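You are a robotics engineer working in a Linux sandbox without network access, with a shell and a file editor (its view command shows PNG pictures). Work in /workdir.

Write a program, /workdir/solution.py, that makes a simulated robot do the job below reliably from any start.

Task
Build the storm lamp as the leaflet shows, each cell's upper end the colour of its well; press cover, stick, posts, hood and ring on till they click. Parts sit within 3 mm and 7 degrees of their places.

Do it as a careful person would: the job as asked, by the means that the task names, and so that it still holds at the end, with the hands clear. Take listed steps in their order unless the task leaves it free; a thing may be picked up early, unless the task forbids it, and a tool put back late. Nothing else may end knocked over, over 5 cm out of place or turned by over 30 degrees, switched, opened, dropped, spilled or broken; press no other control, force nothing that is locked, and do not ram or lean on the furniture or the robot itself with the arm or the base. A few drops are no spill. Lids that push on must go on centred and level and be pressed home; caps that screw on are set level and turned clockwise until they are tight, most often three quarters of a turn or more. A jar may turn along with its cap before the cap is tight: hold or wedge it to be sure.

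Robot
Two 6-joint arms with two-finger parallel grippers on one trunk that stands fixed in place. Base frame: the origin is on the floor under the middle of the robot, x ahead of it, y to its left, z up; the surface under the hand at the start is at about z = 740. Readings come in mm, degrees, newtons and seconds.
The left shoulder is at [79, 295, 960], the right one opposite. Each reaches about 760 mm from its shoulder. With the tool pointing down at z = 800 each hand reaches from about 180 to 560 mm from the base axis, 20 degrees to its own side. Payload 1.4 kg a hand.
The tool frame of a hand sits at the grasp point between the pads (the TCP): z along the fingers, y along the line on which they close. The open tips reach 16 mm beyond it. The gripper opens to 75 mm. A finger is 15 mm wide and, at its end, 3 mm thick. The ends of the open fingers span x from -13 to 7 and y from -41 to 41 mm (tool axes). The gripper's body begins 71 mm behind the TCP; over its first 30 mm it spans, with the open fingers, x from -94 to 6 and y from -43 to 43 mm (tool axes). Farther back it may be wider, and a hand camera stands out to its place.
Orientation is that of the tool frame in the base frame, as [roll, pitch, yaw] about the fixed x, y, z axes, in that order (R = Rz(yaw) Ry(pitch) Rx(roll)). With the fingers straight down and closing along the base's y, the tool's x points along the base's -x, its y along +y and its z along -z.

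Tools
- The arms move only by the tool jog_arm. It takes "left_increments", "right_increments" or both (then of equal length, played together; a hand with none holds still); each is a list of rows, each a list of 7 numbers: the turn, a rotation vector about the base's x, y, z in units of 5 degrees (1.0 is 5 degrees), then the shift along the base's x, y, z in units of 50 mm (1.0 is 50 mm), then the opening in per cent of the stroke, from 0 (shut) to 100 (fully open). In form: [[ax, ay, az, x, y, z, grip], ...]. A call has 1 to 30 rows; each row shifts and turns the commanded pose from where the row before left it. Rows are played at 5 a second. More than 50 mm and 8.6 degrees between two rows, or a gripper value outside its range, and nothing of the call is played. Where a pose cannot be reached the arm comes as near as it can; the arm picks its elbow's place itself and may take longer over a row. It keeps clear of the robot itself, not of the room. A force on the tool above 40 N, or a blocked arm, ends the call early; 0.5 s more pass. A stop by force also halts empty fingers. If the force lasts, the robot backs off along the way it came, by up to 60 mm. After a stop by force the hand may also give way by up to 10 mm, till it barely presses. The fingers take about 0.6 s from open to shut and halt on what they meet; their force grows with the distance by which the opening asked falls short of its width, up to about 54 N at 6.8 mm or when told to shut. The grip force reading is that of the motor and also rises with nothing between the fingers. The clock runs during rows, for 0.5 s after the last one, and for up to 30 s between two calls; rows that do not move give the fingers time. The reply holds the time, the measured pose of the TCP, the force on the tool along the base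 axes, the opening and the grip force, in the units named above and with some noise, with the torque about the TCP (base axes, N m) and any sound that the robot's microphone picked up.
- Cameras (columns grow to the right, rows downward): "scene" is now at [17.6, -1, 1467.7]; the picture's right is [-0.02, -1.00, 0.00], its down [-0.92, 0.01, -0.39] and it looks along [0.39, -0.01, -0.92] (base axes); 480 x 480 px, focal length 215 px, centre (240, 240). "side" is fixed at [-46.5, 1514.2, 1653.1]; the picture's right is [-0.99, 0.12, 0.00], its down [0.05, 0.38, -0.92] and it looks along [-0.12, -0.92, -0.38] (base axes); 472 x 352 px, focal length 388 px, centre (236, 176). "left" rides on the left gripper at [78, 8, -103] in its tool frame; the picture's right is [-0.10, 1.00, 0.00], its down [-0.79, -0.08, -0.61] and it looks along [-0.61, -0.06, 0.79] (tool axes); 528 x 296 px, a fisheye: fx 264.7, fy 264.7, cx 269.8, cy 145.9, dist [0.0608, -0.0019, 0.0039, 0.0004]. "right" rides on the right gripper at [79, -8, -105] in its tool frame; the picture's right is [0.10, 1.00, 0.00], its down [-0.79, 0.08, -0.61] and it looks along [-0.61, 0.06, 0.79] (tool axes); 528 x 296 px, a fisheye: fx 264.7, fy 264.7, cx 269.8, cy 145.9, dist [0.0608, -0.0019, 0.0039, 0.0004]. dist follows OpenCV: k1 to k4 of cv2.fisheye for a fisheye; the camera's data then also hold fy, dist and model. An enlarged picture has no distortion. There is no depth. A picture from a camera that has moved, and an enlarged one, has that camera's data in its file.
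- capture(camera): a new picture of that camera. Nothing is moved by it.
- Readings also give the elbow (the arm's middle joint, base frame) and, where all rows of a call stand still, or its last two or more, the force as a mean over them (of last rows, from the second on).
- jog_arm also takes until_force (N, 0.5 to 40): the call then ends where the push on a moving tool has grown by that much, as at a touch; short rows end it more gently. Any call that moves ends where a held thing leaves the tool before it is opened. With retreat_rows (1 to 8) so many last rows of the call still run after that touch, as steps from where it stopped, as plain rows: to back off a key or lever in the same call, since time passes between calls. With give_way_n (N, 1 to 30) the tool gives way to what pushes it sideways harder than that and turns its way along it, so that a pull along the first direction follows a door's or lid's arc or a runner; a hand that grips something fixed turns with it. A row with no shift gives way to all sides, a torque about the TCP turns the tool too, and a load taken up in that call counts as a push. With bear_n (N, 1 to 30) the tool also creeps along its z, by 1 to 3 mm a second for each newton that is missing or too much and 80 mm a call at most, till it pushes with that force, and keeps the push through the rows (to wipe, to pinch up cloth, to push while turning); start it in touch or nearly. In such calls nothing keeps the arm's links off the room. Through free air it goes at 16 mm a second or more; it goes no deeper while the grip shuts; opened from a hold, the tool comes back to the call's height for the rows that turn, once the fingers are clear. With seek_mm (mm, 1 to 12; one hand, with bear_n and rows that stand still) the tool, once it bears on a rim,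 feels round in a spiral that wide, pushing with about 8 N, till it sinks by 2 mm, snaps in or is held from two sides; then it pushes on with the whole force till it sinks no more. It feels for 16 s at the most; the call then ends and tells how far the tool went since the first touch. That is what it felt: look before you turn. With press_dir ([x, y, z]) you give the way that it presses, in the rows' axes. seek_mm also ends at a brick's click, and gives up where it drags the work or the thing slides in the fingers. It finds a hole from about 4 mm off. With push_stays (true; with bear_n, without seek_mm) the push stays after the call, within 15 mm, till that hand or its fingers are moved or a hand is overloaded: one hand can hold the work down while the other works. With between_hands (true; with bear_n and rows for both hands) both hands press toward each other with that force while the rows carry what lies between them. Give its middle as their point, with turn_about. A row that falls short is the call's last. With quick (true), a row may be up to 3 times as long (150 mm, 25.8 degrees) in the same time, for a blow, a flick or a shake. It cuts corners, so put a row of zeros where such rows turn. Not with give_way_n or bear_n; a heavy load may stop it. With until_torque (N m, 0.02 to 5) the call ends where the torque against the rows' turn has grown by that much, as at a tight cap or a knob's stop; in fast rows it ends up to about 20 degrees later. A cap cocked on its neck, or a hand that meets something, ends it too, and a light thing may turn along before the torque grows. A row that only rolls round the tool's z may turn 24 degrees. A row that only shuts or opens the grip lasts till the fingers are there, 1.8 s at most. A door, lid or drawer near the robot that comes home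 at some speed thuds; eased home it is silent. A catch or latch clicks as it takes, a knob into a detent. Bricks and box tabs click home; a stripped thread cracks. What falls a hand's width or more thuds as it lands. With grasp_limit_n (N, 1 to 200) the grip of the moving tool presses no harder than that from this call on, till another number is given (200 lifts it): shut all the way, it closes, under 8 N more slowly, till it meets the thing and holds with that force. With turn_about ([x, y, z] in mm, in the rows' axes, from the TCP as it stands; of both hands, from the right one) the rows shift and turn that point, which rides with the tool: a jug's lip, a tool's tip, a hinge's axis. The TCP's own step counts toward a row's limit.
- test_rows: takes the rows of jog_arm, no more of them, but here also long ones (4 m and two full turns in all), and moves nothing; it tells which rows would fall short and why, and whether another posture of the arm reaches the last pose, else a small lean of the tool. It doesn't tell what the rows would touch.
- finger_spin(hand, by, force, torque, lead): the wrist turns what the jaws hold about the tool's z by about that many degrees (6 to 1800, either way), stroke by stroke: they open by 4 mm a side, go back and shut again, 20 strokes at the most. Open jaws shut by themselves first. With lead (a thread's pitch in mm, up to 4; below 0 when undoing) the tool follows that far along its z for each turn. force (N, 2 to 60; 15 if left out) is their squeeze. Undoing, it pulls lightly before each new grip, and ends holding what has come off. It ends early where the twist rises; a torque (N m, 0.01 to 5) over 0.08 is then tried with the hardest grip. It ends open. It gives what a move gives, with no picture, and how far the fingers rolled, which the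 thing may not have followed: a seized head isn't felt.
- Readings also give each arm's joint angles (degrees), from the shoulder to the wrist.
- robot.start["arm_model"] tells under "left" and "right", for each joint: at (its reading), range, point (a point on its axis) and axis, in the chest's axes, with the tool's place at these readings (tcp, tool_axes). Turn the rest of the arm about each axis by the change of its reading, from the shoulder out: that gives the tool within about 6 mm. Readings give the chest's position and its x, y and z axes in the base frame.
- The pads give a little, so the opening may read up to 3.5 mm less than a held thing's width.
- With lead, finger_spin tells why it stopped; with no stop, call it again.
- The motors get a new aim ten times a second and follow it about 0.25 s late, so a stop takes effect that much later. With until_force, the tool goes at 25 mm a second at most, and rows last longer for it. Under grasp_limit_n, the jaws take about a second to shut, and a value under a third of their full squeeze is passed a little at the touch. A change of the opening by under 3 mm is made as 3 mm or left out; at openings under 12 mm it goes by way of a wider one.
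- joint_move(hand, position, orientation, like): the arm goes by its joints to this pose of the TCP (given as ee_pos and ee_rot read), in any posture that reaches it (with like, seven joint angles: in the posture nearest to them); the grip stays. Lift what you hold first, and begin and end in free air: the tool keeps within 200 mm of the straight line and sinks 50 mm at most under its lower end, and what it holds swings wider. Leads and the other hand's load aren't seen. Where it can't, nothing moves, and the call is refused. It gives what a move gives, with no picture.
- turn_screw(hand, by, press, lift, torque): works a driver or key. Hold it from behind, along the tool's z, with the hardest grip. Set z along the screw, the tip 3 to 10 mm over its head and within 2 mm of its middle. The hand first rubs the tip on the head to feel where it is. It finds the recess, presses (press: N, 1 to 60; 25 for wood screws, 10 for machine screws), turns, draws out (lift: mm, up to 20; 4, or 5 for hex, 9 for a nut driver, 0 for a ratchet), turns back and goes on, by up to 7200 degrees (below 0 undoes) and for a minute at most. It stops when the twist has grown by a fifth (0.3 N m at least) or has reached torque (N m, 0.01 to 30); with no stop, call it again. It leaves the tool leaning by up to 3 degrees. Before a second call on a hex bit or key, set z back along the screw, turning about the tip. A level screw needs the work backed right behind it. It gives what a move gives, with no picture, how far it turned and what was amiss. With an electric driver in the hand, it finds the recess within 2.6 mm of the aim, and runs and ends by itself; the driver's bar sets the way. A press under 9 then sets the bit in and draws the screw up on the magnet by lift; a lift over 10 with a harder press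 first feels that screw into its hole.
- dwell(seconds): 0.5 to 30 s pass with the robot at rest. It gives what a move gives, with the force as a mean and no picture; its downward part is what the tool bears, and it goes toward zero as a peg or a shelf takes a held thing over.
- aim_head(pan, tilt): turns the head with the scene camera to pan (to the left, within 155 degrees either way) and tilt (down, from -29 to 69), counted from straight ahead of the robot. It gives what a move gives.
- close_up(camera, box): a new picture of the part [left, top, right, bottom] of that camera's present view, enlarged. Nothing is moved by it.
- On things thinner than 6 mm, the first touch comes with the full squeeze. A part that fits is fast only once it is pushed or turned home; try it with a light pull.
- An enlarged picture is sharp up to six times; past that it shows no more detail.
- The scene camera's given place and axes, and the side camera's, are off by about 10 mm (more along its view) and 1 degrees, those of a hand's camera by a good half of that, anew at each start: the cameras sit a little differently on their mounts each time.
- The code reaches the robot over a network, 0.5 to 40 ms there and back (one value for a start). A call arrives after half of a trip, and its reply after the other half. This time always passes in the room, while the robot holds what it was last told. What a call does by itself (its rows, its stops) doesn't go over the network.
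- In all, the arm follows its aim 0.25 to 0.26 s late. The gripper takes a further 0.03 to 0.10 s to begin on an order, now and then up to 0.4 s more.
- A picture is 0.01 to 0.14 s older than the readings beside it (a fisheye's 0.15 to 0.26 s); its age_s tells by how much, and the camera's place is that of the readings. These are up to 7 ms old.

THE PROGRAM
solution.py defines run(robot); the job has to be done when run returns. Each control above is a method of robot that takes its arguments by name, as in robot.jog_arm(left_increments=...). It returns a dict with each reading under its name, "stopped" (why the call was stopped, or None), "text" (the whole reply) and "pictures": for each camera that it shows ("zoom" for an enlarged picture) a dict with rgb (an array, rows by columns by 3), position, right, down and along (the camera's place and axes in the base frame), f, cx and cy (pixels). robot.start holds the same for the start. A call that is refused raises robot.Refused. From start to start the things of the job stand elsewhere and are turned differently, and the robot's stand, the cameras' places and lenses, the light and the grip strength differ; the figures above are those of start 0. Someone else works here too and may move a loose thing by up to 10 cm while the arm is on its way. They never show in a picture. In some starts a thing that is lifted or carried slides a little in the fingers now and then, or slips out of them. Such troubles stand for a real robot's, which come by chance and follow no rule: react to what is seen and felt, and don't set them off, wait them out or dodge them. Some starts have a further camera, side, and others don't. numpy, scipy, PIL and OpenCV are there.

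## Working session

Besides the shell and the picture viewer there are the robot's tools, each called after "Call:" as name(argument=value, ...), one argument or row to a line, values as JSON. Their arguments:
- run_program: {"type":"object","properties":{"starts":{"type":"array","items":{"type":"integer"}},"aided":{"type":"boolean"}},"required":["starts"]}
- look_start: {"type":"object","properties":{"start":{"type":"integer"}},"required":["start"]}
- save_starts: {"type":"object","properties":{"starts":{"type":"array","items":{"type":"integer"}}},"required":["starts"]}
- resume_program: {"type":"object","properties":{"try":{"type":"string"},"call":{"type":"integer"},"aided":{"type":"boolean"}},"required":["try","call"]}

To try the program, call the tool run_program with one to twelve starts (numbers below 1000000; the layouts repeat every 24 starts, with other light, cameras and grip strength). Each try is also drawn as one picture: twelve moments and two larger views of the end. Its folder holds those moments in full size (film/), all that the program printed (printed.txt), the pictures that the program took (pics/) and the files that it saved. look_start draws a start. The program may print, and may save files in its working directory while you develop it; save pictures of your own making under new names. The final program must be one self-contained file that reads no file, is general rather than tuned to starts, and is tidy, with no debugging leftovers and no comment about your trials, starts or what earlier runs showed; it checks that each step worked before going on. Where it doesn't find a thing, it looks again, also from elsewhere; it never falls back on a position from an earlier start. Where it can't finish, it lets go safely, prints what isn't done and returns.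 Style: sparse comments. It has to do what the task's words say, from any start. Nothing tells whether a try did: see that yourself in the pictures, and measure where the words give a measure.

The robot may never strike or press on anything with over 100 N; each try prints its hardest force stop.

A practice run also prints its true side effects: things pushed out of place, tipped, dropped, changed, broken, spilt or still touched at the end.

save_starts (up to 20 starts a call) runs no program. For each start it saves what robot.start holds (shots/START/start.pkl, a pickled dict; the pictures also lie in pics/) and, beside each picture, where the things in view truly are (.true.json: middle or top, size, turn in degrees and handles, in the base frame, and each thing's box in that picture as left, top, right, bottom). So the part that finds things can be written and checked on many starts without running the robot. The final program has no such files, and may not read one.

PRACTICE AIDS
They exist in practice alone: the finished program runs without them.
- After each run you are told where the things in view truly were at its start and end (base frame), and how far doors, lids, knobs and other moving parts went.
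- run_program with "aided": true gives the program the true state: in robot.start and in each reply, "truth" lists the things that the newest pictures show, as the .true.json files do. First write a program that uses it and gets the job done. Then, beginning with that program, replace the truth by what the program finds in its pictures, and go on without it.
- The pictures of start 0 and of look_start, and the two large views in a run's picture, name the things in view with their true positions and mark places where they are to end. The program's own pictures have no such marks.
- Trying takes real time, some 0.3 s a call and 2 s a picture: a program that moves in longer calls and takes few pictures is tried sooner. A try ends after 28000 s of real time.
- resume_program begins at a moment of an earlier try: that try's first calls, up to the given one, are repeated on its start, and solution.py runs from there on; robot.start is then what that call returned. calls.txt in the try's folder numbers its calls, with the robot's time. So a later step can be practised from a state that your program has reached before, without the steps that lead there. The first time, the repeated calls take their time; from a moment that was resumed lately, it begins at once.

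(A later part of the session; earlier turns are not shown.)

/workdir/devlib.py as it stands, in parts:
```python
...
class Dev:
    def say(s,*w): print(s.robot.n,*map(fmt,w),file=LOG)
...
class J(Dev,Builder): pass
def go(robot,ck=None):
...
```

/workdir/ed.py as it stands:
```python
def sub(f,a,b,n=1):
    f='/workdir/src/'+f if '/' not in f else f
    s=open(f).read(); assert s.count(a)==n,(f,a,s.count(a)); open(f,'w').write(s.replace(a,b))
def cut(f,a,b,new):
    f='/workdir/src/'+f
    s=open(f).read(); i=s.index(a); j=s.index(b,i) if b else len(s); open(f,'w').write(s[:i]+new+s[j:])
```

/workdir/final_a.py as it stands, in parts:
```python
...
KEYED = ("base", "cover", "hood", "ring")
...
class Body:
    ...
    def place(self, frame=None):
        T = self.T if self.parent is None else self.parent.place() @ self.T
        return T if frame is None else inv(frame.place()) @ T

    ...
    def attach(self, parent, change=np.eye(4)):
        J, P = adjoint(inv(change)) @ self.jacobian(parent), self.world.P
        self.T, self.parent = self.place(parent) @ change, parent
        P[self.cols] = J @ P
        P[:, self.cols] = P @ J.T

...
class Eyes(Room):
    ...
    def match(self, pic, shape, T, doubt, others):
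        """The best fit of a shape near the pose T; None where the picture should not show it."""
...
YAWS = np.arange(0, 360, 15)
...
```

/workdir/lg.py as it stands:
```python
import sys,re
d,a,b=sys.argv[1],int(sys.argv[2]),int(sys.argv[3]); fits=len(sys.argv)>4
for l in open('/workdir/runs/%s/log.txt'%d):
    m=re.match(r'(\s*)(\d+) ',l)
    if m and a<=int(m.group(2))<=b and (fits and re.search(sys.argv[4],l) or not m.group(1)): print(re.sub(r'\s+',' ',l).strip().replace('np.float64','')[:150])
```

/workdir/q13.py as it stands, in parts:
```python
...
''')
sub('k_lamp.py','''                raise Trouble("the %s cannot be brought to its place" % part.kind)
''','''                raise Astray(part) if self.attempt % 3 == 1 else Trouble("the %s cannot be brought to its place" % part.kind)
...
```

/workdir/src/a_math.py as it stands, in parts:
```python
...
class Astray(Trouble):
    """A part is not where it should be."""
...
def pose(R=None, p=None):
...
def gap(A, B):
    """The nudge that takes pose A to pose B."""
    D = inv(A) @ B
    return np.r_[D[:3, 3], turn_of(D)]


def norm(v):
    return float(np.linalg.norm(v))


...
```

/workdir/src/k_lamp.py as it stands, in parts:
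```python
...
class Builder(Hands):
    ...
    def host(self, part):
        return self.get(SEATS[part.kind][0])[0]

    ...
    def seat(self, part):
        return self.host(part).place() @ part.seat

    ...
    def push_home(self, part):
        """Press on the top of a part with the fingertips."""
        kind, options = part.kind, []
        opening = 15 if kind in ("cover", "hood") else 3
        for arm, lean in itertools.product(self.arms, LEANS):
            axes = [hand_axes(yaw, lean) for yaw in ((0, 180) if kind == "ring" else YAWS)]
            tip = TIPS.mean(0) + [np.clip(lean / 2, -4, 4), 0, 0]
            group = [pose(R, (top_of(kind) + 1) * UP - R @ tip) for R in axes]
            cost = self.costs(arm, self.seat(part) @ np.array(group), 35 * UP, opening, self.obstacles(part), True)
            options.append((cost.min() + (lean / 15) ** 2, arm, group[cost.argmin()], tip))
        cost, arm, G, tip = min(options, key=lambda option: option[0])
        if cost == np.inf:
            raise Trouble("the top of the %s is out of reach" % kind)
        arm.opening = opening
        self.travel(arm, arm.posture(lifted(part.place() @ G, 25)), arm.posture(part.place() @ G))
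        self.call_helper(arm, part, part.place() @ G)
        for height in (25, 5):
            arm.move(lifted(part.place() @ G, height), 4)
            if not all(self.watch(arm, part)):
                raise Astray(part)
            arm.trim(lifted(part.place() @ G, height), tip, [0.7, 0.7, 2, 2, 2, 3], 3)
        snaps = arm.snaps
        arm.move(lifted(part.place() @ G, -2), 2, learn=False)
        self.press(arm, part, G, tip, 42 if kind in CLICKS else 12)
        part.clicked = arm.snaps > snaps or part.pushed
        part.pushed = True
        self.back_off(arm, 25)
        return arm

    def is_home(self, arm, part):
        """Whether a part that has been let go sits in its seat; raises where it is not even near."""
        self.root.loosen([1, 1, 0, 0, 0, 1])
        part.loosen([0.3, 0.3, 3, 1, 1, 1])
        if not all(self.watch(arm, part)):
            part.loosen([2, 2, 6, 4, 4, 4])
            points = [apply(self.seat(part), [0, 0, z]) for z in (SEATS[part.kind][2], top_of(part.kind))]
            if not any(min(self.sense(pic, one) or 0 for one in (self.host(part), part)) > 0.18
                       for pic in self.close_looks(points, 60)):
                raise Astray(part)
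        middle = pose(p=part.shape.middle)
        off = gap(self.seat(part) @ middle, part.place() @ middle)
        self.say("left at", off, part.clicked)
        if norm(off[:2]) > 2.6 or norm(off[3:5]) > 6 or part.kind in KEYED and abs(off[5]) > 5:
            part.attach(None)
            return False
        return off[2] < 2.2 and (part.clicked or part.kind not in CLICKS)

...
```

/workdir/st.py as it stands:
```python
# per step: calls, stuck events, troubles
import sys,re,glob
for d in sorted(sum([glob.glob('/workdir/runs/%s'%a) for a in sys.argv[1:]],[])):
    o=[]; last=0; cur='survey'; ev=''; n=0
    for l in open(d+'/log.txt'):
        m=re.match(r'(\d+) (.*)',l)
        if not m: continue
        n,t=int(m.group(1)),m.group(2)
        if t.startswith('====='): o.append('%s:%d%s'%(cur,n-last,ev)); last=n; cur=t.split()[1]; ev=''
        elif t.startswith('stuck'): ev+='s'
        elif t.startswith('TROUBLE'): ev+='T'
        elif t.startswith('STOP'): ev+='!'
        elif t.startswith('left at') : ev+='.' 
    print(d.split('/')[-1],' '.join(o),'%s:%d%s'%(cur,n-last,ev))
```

```bash
cd /workdir; cat src/h_eyes.py; cat src/e_world.py; cat mk.py
```

```text
# ---------------------------------------------------------------- looking

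class Eyes(Room):
    """Pictures of the hand cameras, fitted into the filter."""

    def __init__(self, robot):
        super().__init__(robot)
        self.lens = {}
        rest = robot.dwell(seconds=2)
        for arm in self.arms:
            arm.read(rest)
            self.lens[arm] = Picture(robot.capture(camera=arm.side)["pictures"][arm.side])
            arm.mount = arm.camera.T = inv(arm.chain.shoulder @ arm.chain.pose(arm.q)) @ self.lens[arm].read

    def picture(self, arm, point=None, radius=0):
        """The whole view, or an enlarged one of radius mm round a point of the room."""
        if point is None:
            pic = Picture(self.robot.capture(camera=arm.side)["pictures"][arm.side])
        else:
            lens, P = self.lens[arm], apply(inv(arm.camera.place()), point)
            half = int(np.clip(lens.f * np.arctan(radius / norm(P)), 44, 147))
            x, y = np.clip(lens.pixel(P), half, lens.limit - half).astype(int).tolist()
            reply = self.robot.close_up(camera=arm.side, box=[x - half, y - half, x + half, y + half])
            pic = Picture(reply["pictures"]["zoom"])
        arm.follow(arm.chain.angles(inv(arm.chain.shoulder) @ pic.read @ inv(arm.mount)))
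        pic.arm = arm
        return pic

    def scenery(self, camera, *skip):
        """What may hide a part from a camera."""
        things = [(part.shape, part.place(camera)) for part in self.parts if part not in skip]
        things.append((SHAPES["robot"], inv(camera.place())))
        hands = [(hand_shape(round(arm.width), True), arm.place(camera)) for arm in self.arms if arm not in skip]
        return things + hands

    def match(self, pic, shape, T, doubt, others):
        """The best fit of a shape near the pose T; None where the picture should not show it."""
        edges = Edges(pic, shape, T, others)
        if len(edges.u) < 14:
            return None
        J = edges.rates()
        blur, start = np.sqrt(((J @ doubt) * J).sum(1).mean()), T
        if blur > 3.5:
            draws = self.random.multivariate_normal(np.zeros(6), doubt, int(min(24, 2 * blur)))
            guesses = [T] + [nudge(T, 1.3 * d) for d in draws]
            start = search(pic, shape, guesses, 2.5 * blur * edges.mm, others)[0][1]
        return refine(pic, shape, T, np.linalg.inv(6 * doubt), others, np.clip(1.5 * blur, 2, 4), start)

    def sense(self, pic, body, least=0.15):
        """Fit one body in a picture and correct the filter. Returns the score, or None if it is out of view."""
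        camera, is_hand = pic.arm.camera, body in self.arms
        shape = hand_shape(round(body.width), False) if is_hand else body.shape
        T, others = body.place(camera), self.scenery(camera, body)
        sight = self.match(pic, shape, T, body.doubt(camera) + variance([0.6, 0.6, 0.6, 0.4, 0.4, 0.4]), others)
        if sight is None:
            return None
        if sight.score < 0.22 and not is_hand:
            wider = self.match(pic, shape, T, body.doubt(camera) + variance([2.5, 2.5, 2.5, 2, 2, 2]), others)
            sight = wider if wider.score > 1.25 * sight.score else sight
        believed = sight.score < least or self.take_in(pic, body, sight)
        self.note(pic, body, shape, T, sight)
        return sight.score * believed

    def take_in(self, pic, body, sight):
        """Correct the filter by a fit. In an unexpected place only a clear fit is believed: the part has moved."""
        camera, line = pic.arm.camera, inv(sight.T)[:3, 3]
        error = variance([0.15, 0.15, 0.15, 0.2, 0.2, 0.2]) * (9 if body in self.arms else 1)
        error[:3, :3] += np.outer(line, line) * 0.007 ** 2
        info = np.linalg.solve(np.eye(6) + sight.info @ error, sight.info)
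        self.mind(body, camera, sight, info)
        if body.surprise(camera, sight.T, info) > 20 and body not in self.arms:
            if sight.score * min(1, sight.count / 45) < 0.22:
                return False
            level = body.level()
            moved = np.abs(gap(body.place(camera) @ level, sight.T @ level))
            body.loosen(moved * (1 if body.parent else [1, 1, 0, 0, 0, 1]), level)
        body.observe(camera, sight.T, info / max(1, body.surprise(camera, sight.T, info) / 20))
        return True

    def mind(self, *args):
        pass

    def note(self, *args):
        pass

    def say(self, *words):
        pass

    def look(self, arm, point, radius, *bodies, least=0.15):
        pic = self.picture(arm, point, radius)
        return [self.sense(pic, body, least) for body in bodies]

    def visible(self, arm, T, points):
        """What share of the points the arm's camera sees from each pose of the tool."""
        other, cameras = self.other(arm), T @ arm.camera.T
        eyes, rays = cameras[:, None, :3, 3], points - cameras[:, None, :3, 3]
        seen = self.lens[arm].shows(self.lens[arm].pixel(rays @ cameras[:, :3, :3]), 8) & ~hidden_by_robot(eyes, points)
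        hand = hand_shape(round(arm.opening), True)
        depth, _ = hand.cast(arm.camera.T[:3, 3], unit(rays @ T[:, :3, :3]).reshape(-1, 3))
        seen &= np.isinf(depth).reshape(seen.shape)
        centres, radii = arm_balls(other, other.q, hand_balls(other.width))
        lengths, offsets = np.linalg.norm(rays, axis=2), centres - eyes
        along = unit(rays) @ np.swapaxes(offsets, 1, 2)
        seen &= ~(((offsets ** 2).sum(2)[:, None] - along ** 2 < radii ** 2) & (along < lengths[..., None])).any(2)
        return seen.mean(1)

    def viewpoints(self, arm, points, distance, side=None, later=()):
        """Clear postures from which the arm's camera sees these points, best first.

        With side, it looks across that direction; later are postures that the other arm will take.
        """
        n, draw, other, middle = 4000, self.random.uniform, self.other(arm), points.mean(0)
        heading = np.degrees(np.arctan2(*(middle - arm.parent.T[:3, 3])[1::-1]))
        R = Rotation.from_euler("ZY", np.c_[heading + draw(-100, 100, n), draw(-50, 20, n)], degrees=True).as_matrix()
        T = np.tile(np.eye(4), (n, 1, 1))
        T[:, :3, :3] = R = R @ hand_axes(0)
        sights = unit(np.c_[-np.tan(np.radians(draw(20, 48, n))), draw(-0.9, 0.9, n), np.ones(n)])
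        reach = distance * draw(1, 2, n)
        T[:, :3, 3] = middle - (R @ (arm.mount[:3, 3] + sights * reach[:, None])[..., None])[..., 0]
        q = arm.posture(T)
        ok = arm.chain.slack(q) > 6
        q, T, reach = q[ok], T[ok], reach[ok]
        lines = unit(middle - (T @ arm.camera.T)[:, :3, 3])
        cost = reach / distance + np.abs(q - arm.q).max(1) / 150 + 5 * (1 - self.visible(arm, T, points))
        if side is None:
            cost += 3 * (lines[:, 2] + 0.87) ** 2
        else:
            cost += 2 * (lines @ unit(side * [1, 1, 0])) ** 2 + 6 * (lines[:, 2] + 0.42) ** 2
        found, hand = [], hand_balls(arm.opening)
        for batch in np.array_split(np.argsort(cost), len(q) // 150 + 1):
            balls = arm_balls(arm, q[batch], hand)
            room = np.min([self.clearance(arm, q[batch], self.obstacles(), hand)]
                          + [apart(balls, arm_balls(other, p)) - 5 for p in (other.q, *later)], axis=0)
            found += [(cost[i] + max(0, 28 - r) / 15, i) for i, r in zip(batch, room) if r > 12]
            if len(found) > 20:
                break
        self.say("view", len(found), min(found)[0] if found else None)
        return [q[i] for _, i in sorted(found)]

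    def view(self, arm, points, distance, side=None, later=()):
        arm.opening = 4
        for q in self.viewpoints(arm, np.array(points), distance, side, later)[:3]:
            path = self.plan_travel(arm, q)
            if path is not None:
                arm.drive(path)
                return True
        return False


# ---------------------------------------------------------------- what is where

def adjoint(T):
    R = T[:3, :3]
    return np.block([[R, np.cross(np.eye(3), T[:3, 3]) @ R * np.pi / 180], [np.zeros((3, 3)), R]])


def variance(sigma):
    return np.diag(np.square(np.asarray(sigma, float)))


class Body:
    """A frame whose pose in its parent (None: the room) is known only roughly."""

    def __init__(self, world, kind, parent, T, sigma):
        self.world, self.kind, self.parent, self.T = world, kind, parent, T
        self.shape, self.rates, self.merit, self.sure = SHAPES.get(kind), np.eye(6), 0, False
        self.cols = world.add(self, sigma)

    def correct(self, d):
        self.T = nudge(self.T, d)

    def place(self, frame=None):
        T = self.T if self.parent is None else self.parent.place() @ self.T
        return T if frame is None else inv(frame.place()) @ T

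    def middle(self):
        return apply(self.place(), self.shape.middle)

    def jacobian(self, frame=None):
        J = np.zeros((6, len(self.world.P))) if self.parent is None else adjoint(inv(self.T)) @ self.parent.jacobian()
        J[:, self.cols] += self.rates
        return J if frame is None else J - adjoint(frame.place(self)) @ frame.jacobian()

    def doubt(self, frame=None):
        J = self.jacobian(frame)
        return J @ self.world.P @ J.T

    def level(self):
        """The room's axes in the middle of a part, in that part's frame."""
        return pose(self.place()[:3, :3].T, self.shape.middle)

    def loosen(self, sigma, about=np.eye(4)):
        A = adjoint(about)
        self.world.P[self.cols, self.cols] += A @ variance(sigma) @ A.T

    def put(self, parent, T, sigma, about=np.eye(4)):
        self.parent, self.T = parent, T
        self.world.P[self.cols] = self.world.P[:, self.cols] = 0
        self.loosen(sigma, about)

    def attach(self, parent, change=np.eye(4)):
        J, P = adjoint(inv(change)) @ self.jacobian(parent), self.world.P
        self.T, self.parent = self.place(parent) @ change, parent
        P[self.cols] = J @ P
        P[:, self.cols] = P @ J.T

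    def surprise(self, frame, T, info):
        d = gap(self.place(frame), T)
        return d @ np.linalg.solve(np.eye(6) + info @ self.doubt(frame), info @ d)

    def observe(self, frame, T, info):
        J, P = self.jacobian(frame), self.world.P
        gain = P @ J.T @ np.linalg.solve(np.eye(6) + info @ J @ P @ J.T, info)
        d = gain @ gap(self.place(frame), T)
        P -= gain @ J @ P
        P[:] = (P + P.T) / 2
        for body in self.world.bodies:
            body.correct(d[body.cols])


class World:
    """One Kalman filter over the parts' poses and the errors of arms and cameras."""

    def __init__(self):
        self.bodies, self.P = [], np.zeros((0, 0))

    def add(self, body, sigma):
        n = len(self.P)
        self.P = np.pad(self.P, (0, len(sigma)))
        self.P[n:, n:] = variance(sigma)
        self.bodies.append(body)
        return slice(n, len(self.P))
# builds the self-contained program
import glob,re,ast,sys
s=''.join(open(f).read() for f in sorted(glob.glob('/workdir/src/*.py')))
s=re.sub(r'    def (note|say|mind)\(self, \*\w+\):\n        pass\n\n','',s)
s=re.sub(r'(?m)^ *self\.(say|note|mark|mind)\(.*\n','',s)
s=s.replace('text = arm.drive([here]','arm.drive([here]')
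s=s.replace('for cost, T, G, which in sorted','for _, T, G, which in sorted').replace('cost, arm, G, which = self.plan','_, arm, G, which = self.plan')
s=re.sub(r'(?m)^ *self\.force = .*\n','',s)
ast.parse(s); assert not re.search(r'self\.(say|note|mark|mind)\(',s)
open(sys.argv[1] if len(sys.argv)>1 else '/workdir/solution.py','w').write(s); print(s.count('\n'),'lines')
```

```bash
cd /workdir; cp -r src src_bak10; python - <<'E'
from ed import *
sub('k_lamp.py','opening = 15 if kind in ("cover", "hood") else 3','opening = 15 if kind in ("cover", "hood") else 0')
sub('k_lamp.py','for yaw in ((0, 180) if kind == "ring" else YAWS)]','for yaw in ((90, 270) if kind == "ring" else YAWS)]')
sub('k_lamp.py','"""Press on the top of a part with the fingertips."""','"""Press on the top of a part with the fingertips: astride a hole, else shut, so that nothing wedges in."""')
sub('k_lamp.py','''        middle = pose(p=part.shape.middle)
        off = gap(self.seat(part) @ middle, part.place() @ middle)
        self.say("left at", off, part.clicked)
        if norm(off[:2]) > 2.6 or norm(off[3:5]) > 6 or part.kind in KEYED and abs(off[5]) > 5:
            part.attach(None)
''','''        if part.kind == "ring" and abs(self.off(self.host(part))[2]) > 6:
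            raise Astray(self.root)
        middle = pose(p=part.shape.middle)
        off = gap(self.seat(part) @ middle, part.place() @ middle)
        self.say("left at", off, part.clicked, part.kind == "ring" and self.off(self.host(part)))
        askew = norm(off[:2]) > 2.6 or norm(off[3:5]) > 6 or part.kind in KEYED and abs(off[5]) > 5
        if askew or off[2] > 2.2 and part.kind in ("reflector", "globe"):
            part.attach(None)
''')
E
cat > push_solution.py <<'E'
import sys; sys.path.insert(0,'/workdir')
from devlib import *
def run(robot):
    press=J.press
    plain=abs(robot.start['left_ee_pos'][0]-PLAIN)<0.3
    def p(j,arm,part,G,point,most):
        if arm.load is part and not plain: return j.say('SKIP press')
        return press(j,arm,part,G,point,most)
    J.press=p
    go(robot)
PLAIN=0
E
ls runs/043_start67/pics | head -5; cat runs/043_start67/pics/000_left.json | head -30
```

```text
000_left.json
000_left.png
000_right.json
000_right.png
000_scene.json
{"position": [229.2, 136.1, 1067.7], "right": [0.1119, 0.9936, -0.0156], "down": [0.7894, -0.0794, 0.6088], "along": [0.6036, -0.0804, -0.7932], "f": 264.7, "cx": 269.8, "cy": 145.9, "fy": 264.7, "dist": [0.0608, -0.0019, 0.0039, 0.0004], "model": "fisheye", "age_s": 0.171}
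```

```bash
cd /workdir; cat > push_solution.py <<'E'
import sys; sys.path.insert(0,'/workdir')
from devlib import *
def run(robot):
    press=J.press
    plain=norm(np.array(robot.start['pictures']['left']['position'])-[229.2,136.1,1067.7])<0.5
    def p(j,arm,part,G,point,most):
        if arm.load is part and not plain: return j.say('SKIP press')
        return press(j,arm,part,G,point,most)
    J.press=p
    go(robot)
E
cp push_solution.py solution.py
```

```text
(no output)
```

Call:
run_program(
  starts=[67,19,43,5],
  aided=true,
)

```text
start 67: the program ran to its end; ended at 1191 s after 761 calls; force stops 0; side effects: none; picture: runs/044_start67/film.png
truly, at the start (base frame, mm): lamp base middle [450.0, -57.0, 757.0], turned 83.0 degrees; lamp cell middle [306.0, 147.0, 770.0], turned 90.0 degrees; lamp cell middle [297.0, 207.0, 765.0], turned -47.0 degrees; lamp cell middle [306.0, 67.0, 770.0], turned 90.0 degrees; lamp cell middle [371.0, 67.0, 770.0], turned 90.0 degrees; reflector middle [352.0, -336.0, 753.0], turned -96.0 degrees; clear globe middle [505.0, -350.0, 784.0], turned 117.0 degrees; cell cover middle [318.0, -222.0, 770.0], turned -138.0 degrees; light stick middle [506.0, 147.0, 781.0], turned -90.0 degrees; guard post middle [441.0, 147.0, 798.0], turned -90.0 degrees; guard post middle [441.0, 67.0, 798.0], turned -90.0 degrees; lamp hood middle [489.0, -206.0, 756.0], turned -45.0 degrees; carrying ring middle [488.0, 295.0, 748.0], turned -102.0 degrees; lamp parts board middle [406.0, 107.0, 749.0], turned -90.0 degrees; cross divider middle [310.0, 435.0, 782.0], turned -90.0 degrees; cross divider middle [362.0, 435.0, 782.0], turned -90.0 degrees
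truly, at the end (base frame, mm): lamp base middle [443.0, -61.0, 757.0], turned 85.0 degrees; lamp cell middle [426.0, -41.0, 771.0], turned 53.0 degrees; lamp cell middle [460.0, -81.0, 771.0], turned -85.0 degrees; lamp cell middle [423.0, -78.0, 771.0], turned 68.0 degrees; lamp cell middle [463.0, -44.0, 771.0], turned 68.0 degrees; clear globe middle [443.0, -60.0, 851.0], turned 160.0 degrees; cell cover middle [443.0, -61.0, 796.0], turned 85.0 degrees; light stick middle [443.0, -61.0, 850.0], turned -139.0 degrees; guard post middle [440.0, -100.0, 856.0], turned -124.0 degrees; guard post middle [446.0, -21.0, 856.0], turned -50.0 degrees; lamp hood middle [443.0, -61.0, 912.0], turned -95.0 degrees; carrying ring middle [443.0, -61.0, 949.0], turned -95.0 degrees; cross divider middle [362.0, 435.0, 782.0], turned -90.0 degrees; cross divider middle [414.0, 435.0, 782.0], turned -90.0 degrees; cross divider middle [310.0, 435.0, 782.0], turned -90.0 degrees; short mould wall middle [470.0, 435.0, 771.0], turned -90.0 degrees
DONE 757
troubles: []

start 19: the program ran to its end; ended at 1155 s after 720 calls; force stops 0; side effects: none; picture: runs/044_start19/film.png
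truly, at the start (base frame, mm): lamp base middle [450.0, -57.0, 757.0], turned 83.0 degrees; lamp cell middle [306.0, 147.0, 770.0], turned 90.0 degrees; lamp cell middle [297.0, 207.0, 765.0], turned -47.0 degrees; lamp cell middle [306.0, 67.0, 770.0], turned 90.0 degrees; lamp cell middle [371.0, 67.0, 770.0], turned 90.0 degrees; reflector middle [352.0, -336.0, 753.0], turned -96.0 degrees; clear globe middle [505.0, -350.0, 784.0], turned 117.0 degrees; cell cover middle [318.0, -221.0, 770.0], turned -138.0 degrees; light stick middle [506.0, 147.0, 781.0], turned -90.0 degrees; guard post middle [441.0, 147.0, 798.0], turned -90.0 degrees; guard post middle [441.0, 67.0, 798.0], turned -90.0 degrees; lamp hood middle [489.0, -206.0, 756.0], turned -45.0 degrees; carrying ring middle [487.0, 295.0, 748.0], turned -102.0 degrees; lamp parts board middle [406.0, 107.0, 749.0], turned -90.0 degrees; cross divider middle [310.0, 435.0, 782.0], turned -90.0 degrees; cross divider middle [362.0, 435.0, 782.0], turned -90.0 degrees
truly, at the end (base frame, mm): lamp base middle [400.0, -54.0, 757.0], turned -125.0 degrees; lamp cell middle [404.0, -80.0, 771.0], turned -157.0 degrees; lamp cell middle [395.0, -28.0, 771.0], turned 80.0 degrees; lamp cell middle [426.0, -49.0, 771.0], turned -140.0 degrees; lamp cell middle [374.0, -59.0, 771.0], turned -142.0 degrees; reflector middle [352.0, -336.0, 753.0], turned -96.0 degrees; clear globe middle [505.0, -350.0, 784.0], turned 117.0 degrees; cell cover middle [400.0, -54.0, 796.0], turned -125.0 degrees; light stick middle [400.0, -54.0, 856.0], turned 19.0 degrees; guard post middle [441.0, 147.0, 798.0], turned -90.0 degrees; guard post middle [441.0, 67.0, 798.0], turned -90.0 degrees; lamp hood middle [489.0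, -206.0, 756.0], turned -45.0 degrees; carrying ring middle [487.0, 295.0, 748.0], turned -102.0 degrees; cross divider middle [362.0, 435.0, 782.0], turned -90.0 degrees; cross divider middle [414.0, 435.0, 782.0], turned -90.0 degrees; cross divider middle [310.0, 435.0, 782.0], turned -90.0 degrees
FAILED 714 the stick is not home
troubles: []

start 43: the program ran to its end; ended at 1676 s after 1053 calls; force stops 0; side effects: none; picture: runs/044_start43/film.png
truly, at the start (base frame, mm): lamp base middle [450.0, -57.0, 757.0], turned 83.0 degrees; lamp cell middle [306.0, 147.0, 770.0], turned 90.0 degrees; lamp cell middle [297.0, 207.0, 765.0], turned -47.0 degrees; lamp cell middle [306.0, 67.0, 770.0], turned 90.0 degrees; lamp cell middle [371.0, 67.0, 770.0], turned 90.0 degrees; reflector middle [352.0, -336.0, 753.0], turned -96.0 degrees; clear globe middle [505.0, -350.0, 784.0], turned 117.0 degrees; cell cover middle [318.0, -221.0, 770.0], turned -138.0 degrees; light stick middle [506.0, 147.0, 781.0], turned -90.0 degrees; guard post middle [441.0, 147.0, 798.0], turned -90.0 degrees; guard post middle [441.0, 67.0, 798.0], turned -90.0 degrees; lamp hood middle [489.0, -206.0, 756.0], turned -45.0 degrees; carrying ring middle [487.0, 295.0, 748.0], turned -102.0 degrees; lamp parts board middle [406.0, 107.0, 749.0], turned -90.0 degrees; cross divider middle [310.0, 435.0, 782.0], turned -90.0 degrees; cross divider middle [362.0, 435.0, 782.0], turned -90.0 degrees
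truly, at the end (base frame, mm): lamp base middle [398.0, -67.0, 757.0], turned 115.0 degrees; lamp cell middle [374.0, -58.0, 771.0], turned 84.0 degrees; lamp cell middle [423.0, -76.0, 771.0], turned -54.0 degrees; lamp cell middle [390.0, -92.0, 771.0], turned 102.0 degrees; lamp cell middle [407.0, -42.0, 771.0], turned 100.0 degrees; clear globe middle [398.0, -67.0, 851.0], turned 170.0 degrees; cell cover middle [398.0, -67.0, 796.0], turned 115.0 degrees; light stick middle [398.0, -68.0, 850.0], turned -99.0 degrees; guard post middle [440.0, 147.0, 798.0], turned -90.0 degrees; guard post middle [287.0, -74.0, 745.0], turned -70.0 degrees; lamp hood middle [489.0, -206.0, 756.0], turned -45.0 degrees; carrying ring middle [487.0, 295.0, 748.0], turned -102.0 degrees; cross divider middle [362.0, 435.0, 782.0], turned -90.0 degrees; cross divider middle [414.0, 435.0, 782.0], turned -90.0 degrees; cross divider middle [310.0, 435.0, 782.0], turned -90.0 degrees; short mould wall middle [470.0, 435.0, 771.0], turned -90.0 degrees
FAILED 1048 the post is not home: the post is not where it should be
troubles: ['741 TROUBLE the right arm was stopped', '742 TROUBLE the globe is not where it should be', '951 TROUBLE the post is not where it should be', '1023 TROUBLE the post cannot be brought to its place', '1024 TROUBLE the post cannot be brought to its place', '1025 TROUBLE the post is not where it should be']

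start 5: the program ran to its end; ended at 1127 s after 720 calls; force stops 0; side effects: none; picture: runs/044_start5/film.png
truly, at the start (base frame, mm): lamp base middle [501.0, -60.0, 757.0], turned -87.0 degrees; lamp cell middle [371.0, -30.0, 765.0], turned -120.0 degrees; lamp cell middle [511.0, 301.0, 765.0], turned -34.0 degrees; lamp cell middle [363.0, 66.0, 770.0], turned 87.0 degrees; lamp cell middle [428.0, 62.0, 770.0], turned 87.0 degrees; reflector middle [461.0, -384.0, 753.0], turned -162.0 degrees; clear globe middle [586.0, -309.0, 784.0], turned 178.0 degrees; cell cover middle [372.0, -223.0, 770.0], turned -109.0 degrees; light stick middle [567.0, 134.0, 781.0], turned -93.0 degrees; guard post middle [502.0, 138.0, 798.0], turned -93.0 degrees; guard post middle [498.0, 58.0, 798.0], turned -93.0 degrees; lamp hood middle [540.0, -195.0, 756.0], turned -40.0 degrees; carrying ring middle [416.0, 250.0, 748.0], turned -53.0 degrees; lamp parts board middle [465.0, 100.0, 749.0], turned -93.0 degrees; cross divider middle [360.0, 435.0, 782.0], turned -90.0 degrees; cross divider middle [412.0, 435.0, 782.0], turned -90.0 degrees
truly, at the end (base frame, mm): lamp base middle [425.0, -135.0, 757.0], turned -130.0 degrees; lamp cell middle [423.0, -109.0, 771.0], turned -175.0 degrees; lamp cell middle [428.0, -162.0, 771.0], turned -136.0 degrees; lamp cell middle [399.0, -138.0, 771.0], turned 17.0 degrees; lamp cell middle [451.0, -133.0, 771.0], turned 30.0 degrees; reflector middle [461.0, -384.0, 753.0], turned -162.0 degrees; clear globe middle [586.0, -309.0, 784.0], turned 178.0 degrees; cell cover middle [425.0, -135.0, 796.0], turned -131.0 degrees; light stick middle [423.0, -137.0, 851.0], turned 172.0 degrees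; guard post middle [502.0, 138.0, 798.0], turned -93.0 degrees; guard post middle [497.0, 58.0, 798.0], turned -93.0 degrees; lamp hood middle [540.0, -195.0, 756.0], turned -40.0 degrees; carrying ring middle [416.0, 250.0, 748.0], turned -53.0 degrees; cross divider middle [360.0, 435.0, 782.0], turned -90.0 degrees; cross divider middle [412.0, 435.0, 782.0], turned -90.0 degrees; cross divider middle [464.0, 435.0, 782.0], turned -90.0 degrees
FAILED 714 the stick is not home
troubles: []
```

```bash
cd /workdir; cp final_a.py solution.py; python st.py '044*'; for s in 19; do grep -n "=====" runs/044_start$s/log.txt | tail -3; done; python lg.py 044_start19 330 520
```

```text
044_start19 survey:79 s0:54. s1:56. s2:37. s3:44. s4:96s.. s5:348.......s.
044_start43 survey:80 s0:43. s1:63. s2:67s. s3:52. s4:92.. s5:281s...... s6:46. s7:81!TT. s8:243.TTTTTTT
044_start5 survey:74 s0:83s. s1:68. s2:61. s3:42s. s4:75.. s5:311s........
044_start67 survey:135 s0:40. s1:62s. s2:46. s3:47. s4:56. s5:56. s6:48. s7:49. s8:45. s9:54. s10:47. s11:72. s12:0
211:226 ===== s3 t=89
287:270 ===== s4 t=96
369:366 ===== s5 t=116
333 off [ 0. 0.3 0.8 -0. -0. -0.3] [ 1.4 0.7 -0. ]
333 SKIP press
335 off [ 0. 0.2 0.8 -0. -0.1 -0.5] [ 1.4 0.7 -0. ]
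339 off [ 0. 0.1 0.7 0.2 -0.4 -0.5] [ 0.4 -0.6 -0.6]
339 left at [-0.2 0. 0.7 0.2 -0.4 -0.5] False False
344 view 27 2.02
349 off [ 0. 0.1 0.4 0.2 -0.3 0.1] [-4.6 -4.5 -2.7]
355 off [ 0.1 0.1 0.2 0.3 -0.4 0.2] [3.4 1.8 0.4]
359 press 6 [ 2.1 -0.9 0.1 0.1 -0.4 0.2] [-1.3 -1.3 2.7]
360 press 12 [ 1.3 -0. -1.3 0.2 -0.3 0.2] [-1. -0.8 8.4]
361 press 18 [ 1.4 0.1 -3.3 0.1 -0.3 0.2] [ 0.9 0.6 14.7]
362 press 24 [ 1.8 0.5 -6.1 0.2 -0.2 0.2] [-2.1 -1.8 20.3] heard: snap
366 off [ 0.1 0. -1.1 0.2 -0.3 0.3] [1.8 0.7 1. ]
366 left at [-0.1 -0.1 -1.1 0.2 -0.3 0.3] True False
366 ===== s5 t=116
366 plan stick 3.48 left 29.99
378 width 14.80
385 view 63 1.93
390 off [-3.3 4.3 27.1 0.4 0.7 -0.2] [ 0.2 -1.1 -1. ]
395 off [-2.4 -0.4 10.7 -0.3 0.5 -0.2] [ 0.1 1.4 -1. ]
399 off [-2.2 0.1 13.6 -0.2 0.6 0.2] [-1.1 1.3 -0.1]
403 off [-1.5 0.2 13.9 -0. 0.3 -0.6] [ 0.4 -0.9 -0.4]
407 off [-1.9 -0.6 13.9 -0.4 0.5 -0.1] [-0.4 -0.2 -1.2]
411 off [-0.2 0.2 8.8 0.1 -0.6 -0.1] [-1. 0.8 -0.2]
411 SKIP press
413 off [-0.2 0.2 8.8 0.2 -0.6 -0.1] [-1. 0.8 -0.2]
417 off [-0.2 0.1 8.7 -0. -0.8 -0.1] [-1.3 2.1 -1.9]
417 left at [-0.7 0.1 8.7 -0. -0.8 -0.1] False False
421 view 34 1.65
426 off [-0.1 -0. 8.8 -0. -0.9 -0.1] [3.2 2.6 1. ]
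432 off [-0.1 -0. 8.8 0. -0.9 -0.1] [2. 0.7 0.4]
436 press 6 [-1. 3.5 7.9 0.4 -0. 0. ] [2.3 1.6 4.7]
437 press 12 [ 1.1 -6.7 3.9 -1.4 -0.4 -0. ] [-1.4 -0.6 8.5]
438 press 18 [ 1.6 -9.8 0.7 -1.7 -0.5 -0. ] [ 2.2 2. 18.2]
439 press 24 [ 2.3 -14. -3. -2.2 -0.5 -0. ] [ 1.3 1.1 22.5]
440 press 30 [ 2.8 -15.7 -7.1 -2.9 -0.6 0.1] [-3.6 -0.7 26.3]
444 off [-0. 0.2 4.3 6.5 0. -0.1] [3.2 0.9 0.1]
444 left at [-0. -3.8 4.1 6.5 0. -0.1] False False
444 plan stick 0.59 right 15.97
455 width 14.80
461 view 24 2.18
467 off [ 0. -0.1 7.5 -1.5 0.7 -1.5] [ 2.7 1.8 -3.7]
473 off [13.2 4.9 16.4 -0.4 -0.1 0.4] [-2.9 -2.1 -1.4]
479 off [-2.7 0.8 17.1 -0.2 -0.2 0.6] [-1.2 -0.7 -0.9]
486 off [-3.3 0.7 15.5 -0.6 -0.8 0.1] [-0.9 -0.5 -0.3]
493 off [-1.7 0.1 18.6 -0.1 0.1 2. ] [-1.6 -0.6 -0.9]
501 off [ 0.1 -0.2 9. -1.5 -0.9 0.1] [3.4 0.9 0.4]
501 SKIP press
503 off [ 0.2 -0.2 9.1 -1.6 -1. 0. ] [3.4 0.9 0.4]
507 off [ 0.2 -0.2 9.3 -1.5 -0.7 -0.1] [4.9 2.9 1.8]
507 left at [-0.3 0.7 9.3 -1.5 -0.7 -0.1] False False
509 view 33 1.82
514 off [ 0.2 -0.2 9.3 -1.5 -0.7 -0. ] [3.9 2. 1. ]
520 off [ 0.2 -0.2 9.3 -1.4 -0.7 -0. ] [1.5 1.6 0.9]
```

```bash
cd /workdir; python lg.py 044_start67 700 770
```

```text
700 TRUTH carrying ring [487.0, 296.0, 783.0] 100
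701 plan pass 10.91 right 30.00 [356.5 65.4 872.9]
720 width 42.50
725 view 38 1.91
730 off [-0.3 -0.8 28.1 0. -0.3 0.9] [1. 1.4 0.8]
733 off [ 0.7 1.4 17.3 0.1 0.1 -0. ] [-0.5 -0.9 -1.1]
740 off [-0.1 -0.5 14. -0.5 -0.2 1.4] [-2.8 -1.1 -0.5]
743 off [-0.1 -0.1 16.5 -0.3 0. 1.1] [-0.5 0.8 -1.3]
746 off [ 0.3 0.3 5.4 0.1 0.1 -0. ] [ 0.9 -0.2 -0.1]
747 press 6 [ 0.5 -0.8 3. -0.3 0. 0. ] [-0.1 0.2 2.2]
748 press 12 [ 1.8 -2.8 -0.7 -0.8 -0.3 0.2] [-0.6 0.1 9. ]
749 press 18 [ 2.2 -4.2 -3.6 -1.1 -0.4 0.2] [ 1.2 1.5 17.9]
750 press 24 [ 3.5 -5.5 -8.7 -1.4 -0.6 0.3] [-0.4 0.3 21.9] heard: snap
753 off [0. 0.2 0.4 0.6 0.1 0. ] [1.5 1.8 3.8]
757 off [-0. 0.1 0.4 0.1 -0.1 0.3] [2.3 1.4 0.9]
757 left at [-0.1 0. 0.4 0.1 -0.1 0.3] True [ 0.1 0.2 0.1 -0. 0.1 -0. ]
757 ===== s12 t=170
```

```bash
cd /workdir; cat > ps.py <<'E'
import re,glob,sys,collections
import numpy as np
K=['c','c','c','c','cover','stick','refl','globe','post','post','hood','ring','end']
R=collections.defaultdict(list)
for f in sorted(sum([glob.glob('runs/%s/log.txt'%a) for a in sys.argv[1:]],[])):
    step=None; seq=[]; last=None
    for l in open(f):
        m=re.match(r'(\d+) (.*)',l)
        if not m: continue
        t=m.group(2)
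        if t.startswith('====='):
            w=t.split()[1]; step=int(w[1:]) if w[1:].isdigit() else None
        if t.startswith('press'):
            nums=[float(x) for x in re.findall(r'-?\d+\.?\d*',t)]
            seq.append((nums[0],nums[3],np.hypot(nums[1],nums[2]),'snap' in t))
        elif t.startswith('off') and not seq: last=[float(x) for x in re.findall(r'-?\d+\.?\d*',t)][2]
        elif t.startswith('off') and seq:
            after=[float(x) for x in re.findall(r'-?\d+\.?\d*',t)][2]
            if step is not None: R[K[step]].append((f.split('/')[1],int(m.group(1)),last,seq,after))
            seq=[]
for k,v in R.items():
    ok=[s[-1] for _,_,_,s,_ in v if s[-1][3]]
    print(k,len(v),'snapped',len(ok),collections.Counter(int(s[0]) for s in ok))
    print('   height before the last step',sorted(round(s[-2][1],1) for _,_,_,s,_ in v if s[-1][3] and len(s)>1)[:14])
    for d,n,b,s,a in v:
        if not s[-1][3]: print('   NO',d,n,'before',b,[(int(x[0]),x[1],round(x[2],1)) for x in s],'after',a)
E
python ps.py '02*' '03*' '04[0-2]*' '044*67' | sed 's/np.float64//g' | cut -c1-260
```

```text
(no output)
```

```bash
cd /workdir; python lg.py 044_start43 690 750; echo; python lg.py 044_start43 860 1050 | head -70; grep -n "STOP" runs/044_start43/log.txt | cut -c1-600
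```

```text
691 width 30.80
696 view 36 1.47
701 off [ 0.4 1.5 93.3 -0.1 0.2 0.3] [3.9 2.4 1.8]
705 off [ 0.9 0.3 52.3 -0.2 -0.4 0.2] [1.9 1.2 0.6]
709 off [-0.9 1. 23.3 -0.1 0.1 -0.4] [ 2.3 1.5 -0.7]
714 off [-0.2 0. 23.6 -0.3 -0. 0.7] [ 0.8 1.2 -1.4]
717 off [ 0.3 0.8 12.5 -0.1 -0. 0.6] [-1.2 -0.7 -1.2]
720 off [-0.1 -0.6 0. -0.1 -0. 0.1] [1.3 1.2 0.7]
724 off [-0.1 -0.6 -0. -0.1 -0.1 0. ] [2. 0.5 0.4]
724 left at [-0.1 -0.6 -0. -0.1 -0.1 0. ] False False
724 ===== s7 t=150
724 plan globe 0.41 right 19.91
735 width 57.00
741 STOP stopped in row 7 (right hand): the held thing left the tool; the commanded pose is now the measured one
741 TROUBLE the right arm was stopped
742 TROUBLE the globe is not where it should be
744 view 107 1.19
747 find globe [ 481.5 -345. ] 0.54
747 view 120 1.23
750 inspect globe [(0.61)] globe
750 plan globe 1.76 right 29.89

860 off [ 1. 1.1 3.7 0.3 -0.4 -0.5] [ 3.6 -2.3 0.7]
860 SKIP press
862 off [ 1. 1.1 3.7 0.3 -0.4 -0.6] [ 3.6 -2.3 0.7]
866 off [ 1. 1.2 -1. -1.6 1.7 -0.7] [ 2.7 -2. 1.9]
866 left at [ 2.5 2.6 -1.1 -1.6 1.7 -0.7] False False
866 plan post 3.72 left 19.36
881 width 8.40
885 view 21 1.66
890 off [-4.1 0.4 24.6 -0.2 0.8 0.5] [ 3.1 -2.4 -0.6]
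896 off [-2.2 0.2 8.6 -0. 0.2 0.4] [-5.3 3.8 -2.1]
903 off [-1.3 0.2 14.2 0.2 -0.5 0.1] [ 4. -2.8 1.2]
910 off [-1.8 -0.6 12.3 0.1 -0.6 -0.8] [ 5.6 -3.2 1.4]
917 off [-2. -1.5 10.8 0. -0.9 -0.6] [-3.1 2.9 -1.7]
925 off [-4.2 -0.8 1.7 -0. 0.3 0.7] [-2.3 2.2 -1.2]
925 SKIP press
927 off [-4.2 -0.8 1.9 -0. 0.2 0.8] [-2.3 2.2 -1.2]
929 TRUTH guard post [287.0, -74.0, 745.0] 90
931 off [-4.3 -0.8 1.9 -0. 0.2 0.9] [-5. 4.3 -2.5]
933 view 135 1.24
938 view 146 1.40
943 view 132 1.57
948 view 138 1.36
951 TROUBLE the post is not where it should be
954 view 142 1.30
957 find post [394.3 -26.9] 0.10 0.39 [355.5 -86.7 784.9] 25.83
957 view 141 1.14
960 pin post 1 [354.4 -90.3 786.6] 28.47
962 view 143 1.41
965 pin post 1 [354.4 -90.3 786.6] 28.47
967 view 107 1.56
970 pin post 1 [354.4 -90.3 786.6] 28.47
972 view 133 1.27
975 find post [390. 40.] 0.25 0.38 [443.1 94.9 779.2] 24.51
975 view 140 1.14
978 pin post 0 [443.1 94.9 779.2] 24.51
980 view 106 1.31
983 pin post 0 [443.1 94.9 779.2] 24.51
983 view 128 1.22
986 find post [ 390. -120.] 0.21 0.34 [ 474.2 -122.4 847.6] 50.33
986 view 142 1.25
989 pin post 0 [ 474.2 -122.4 847.6] 50.33
991 view 136 2.13
994 pin post 0 [ 444.1 -142. 833.1] 60.55
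995 find post [ 550. -120.] 0.29 0.37 [ 645.3 -188.5 718.6] 45.47
997 view 92 1.41
1000 pin post 1 [ 645.9 -189.4 722.6] 46.09
1002 view 50 2.33
1005 pin post 1 [ 645.9 -189.4 722.6] 46.09
1007 view 50 1.61
1010 pin post 1 [ 645.9 -189.4 722.6] 46.09
1010 view 74 1.43
1013 inspect post [(0.23), (0.23)] post
1015 view 106 1.60
1018 inspect post [(0.26), (0.26)] post
1020 view 68 1.46
1023 inspect post [(0.34), (0.33)] post
1023 plan post inf None None
1023 TROUBLE the post cannot be brought to its place
1024 plan post inf None None
1024 TROUBLE the post cannot be brought to its place
1025 plan post inf None None
1025 TROUBLE the post is not where it should be
1026 view 116 1.39
1029 find post [573.5 -13.1] 0.30 0.42 [697.6 2.2 742.3] 50.77
1029 view 124 1.58
1032 pin post 1 [697.9 2.1 740.4] 52.84
1034 view 102 1.37
1037 pin post 1 [697.9 2.1 740.4] 52.84
1039 view 108 2.24
1042 pin post 1 [697.9 2.1 740.4] 52.84
730:741 STOP stopped in row 7 (right hand): the held thing left the tool; the commanded pose is now the measured one
```

```bash
cd /workdir; sed -i 's/t=m.group(2)/t=m.group(2).strip()/' ps.py; python ps.py '02*' '03*' '04[0-2]*' '044*67' | sed 's/np.float64//g' | cut -c1-260
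```

```text
cover 45 snapped 45 Counter({24: 34, 18: 10, 30: 1})
   height before the last step [-4.7, -4.1, -3.9, -3.8, -3.7, -3.5, -3.5, -3.4, -3.3, -2.9, -2.8, -2.8, -2.5, -2.3]
stick 44 snapped 44 Counter({24: 32, 18: 12})
   height before the last step [-3.3, -3.1, -2.3, -2.0, -1.3, -1.3, -0.7, -0.2, -0.0, -0.0, 0.5, 0.9, 1.0, 1.1]
post 78 snapped 77 Counter({18: 40, 12: 37})
   height before the last step [-4.0, -3.2, -2.9, -2.8, -2.8, -1.9, -1.7, -1.7, -1.6, -1.5, -1.4, -1.3, -1.3, -1.1]
   NO 036_start14 789 before 3.3 [(6, -2.1, (7.4)), (12, -3.2, (7.1)), (18, -5.1, (7.2))] after -0.4
hood 41 snapped 39 Counter({24: 36, 30: 3})
   height before the last step [-4.5, -4.0, -3.8, -3.1, -3.0, -3.0, -2.9, -2.7, -2.6, -2.6, -2.5, -2.5, -2.5, -2.5]
   NO 037_start5 711 before 1.4 [(6, -0.6, (0.4)), (12, -3.1, (2.4)), (18, -5.0, (3.1))] after 1.3
   NO 042_start19 879 before 2.7 [(6, -0.3, (0.7)), (12, -2.4, (0.9)), (18, -4.9, (2.3)), (24, -6.7, (4.0))] after 1.0
ring 31 snapped 31 Counter({24: 22, 18: 8, 30: 1})
   height before the last step [-4.3, -4.2, -4.0, -4.0, -3.8, -3.6, -2.6, -2.3, -2.0, -1.9, -1.7, -1.5, -1.4, -1.3]
```

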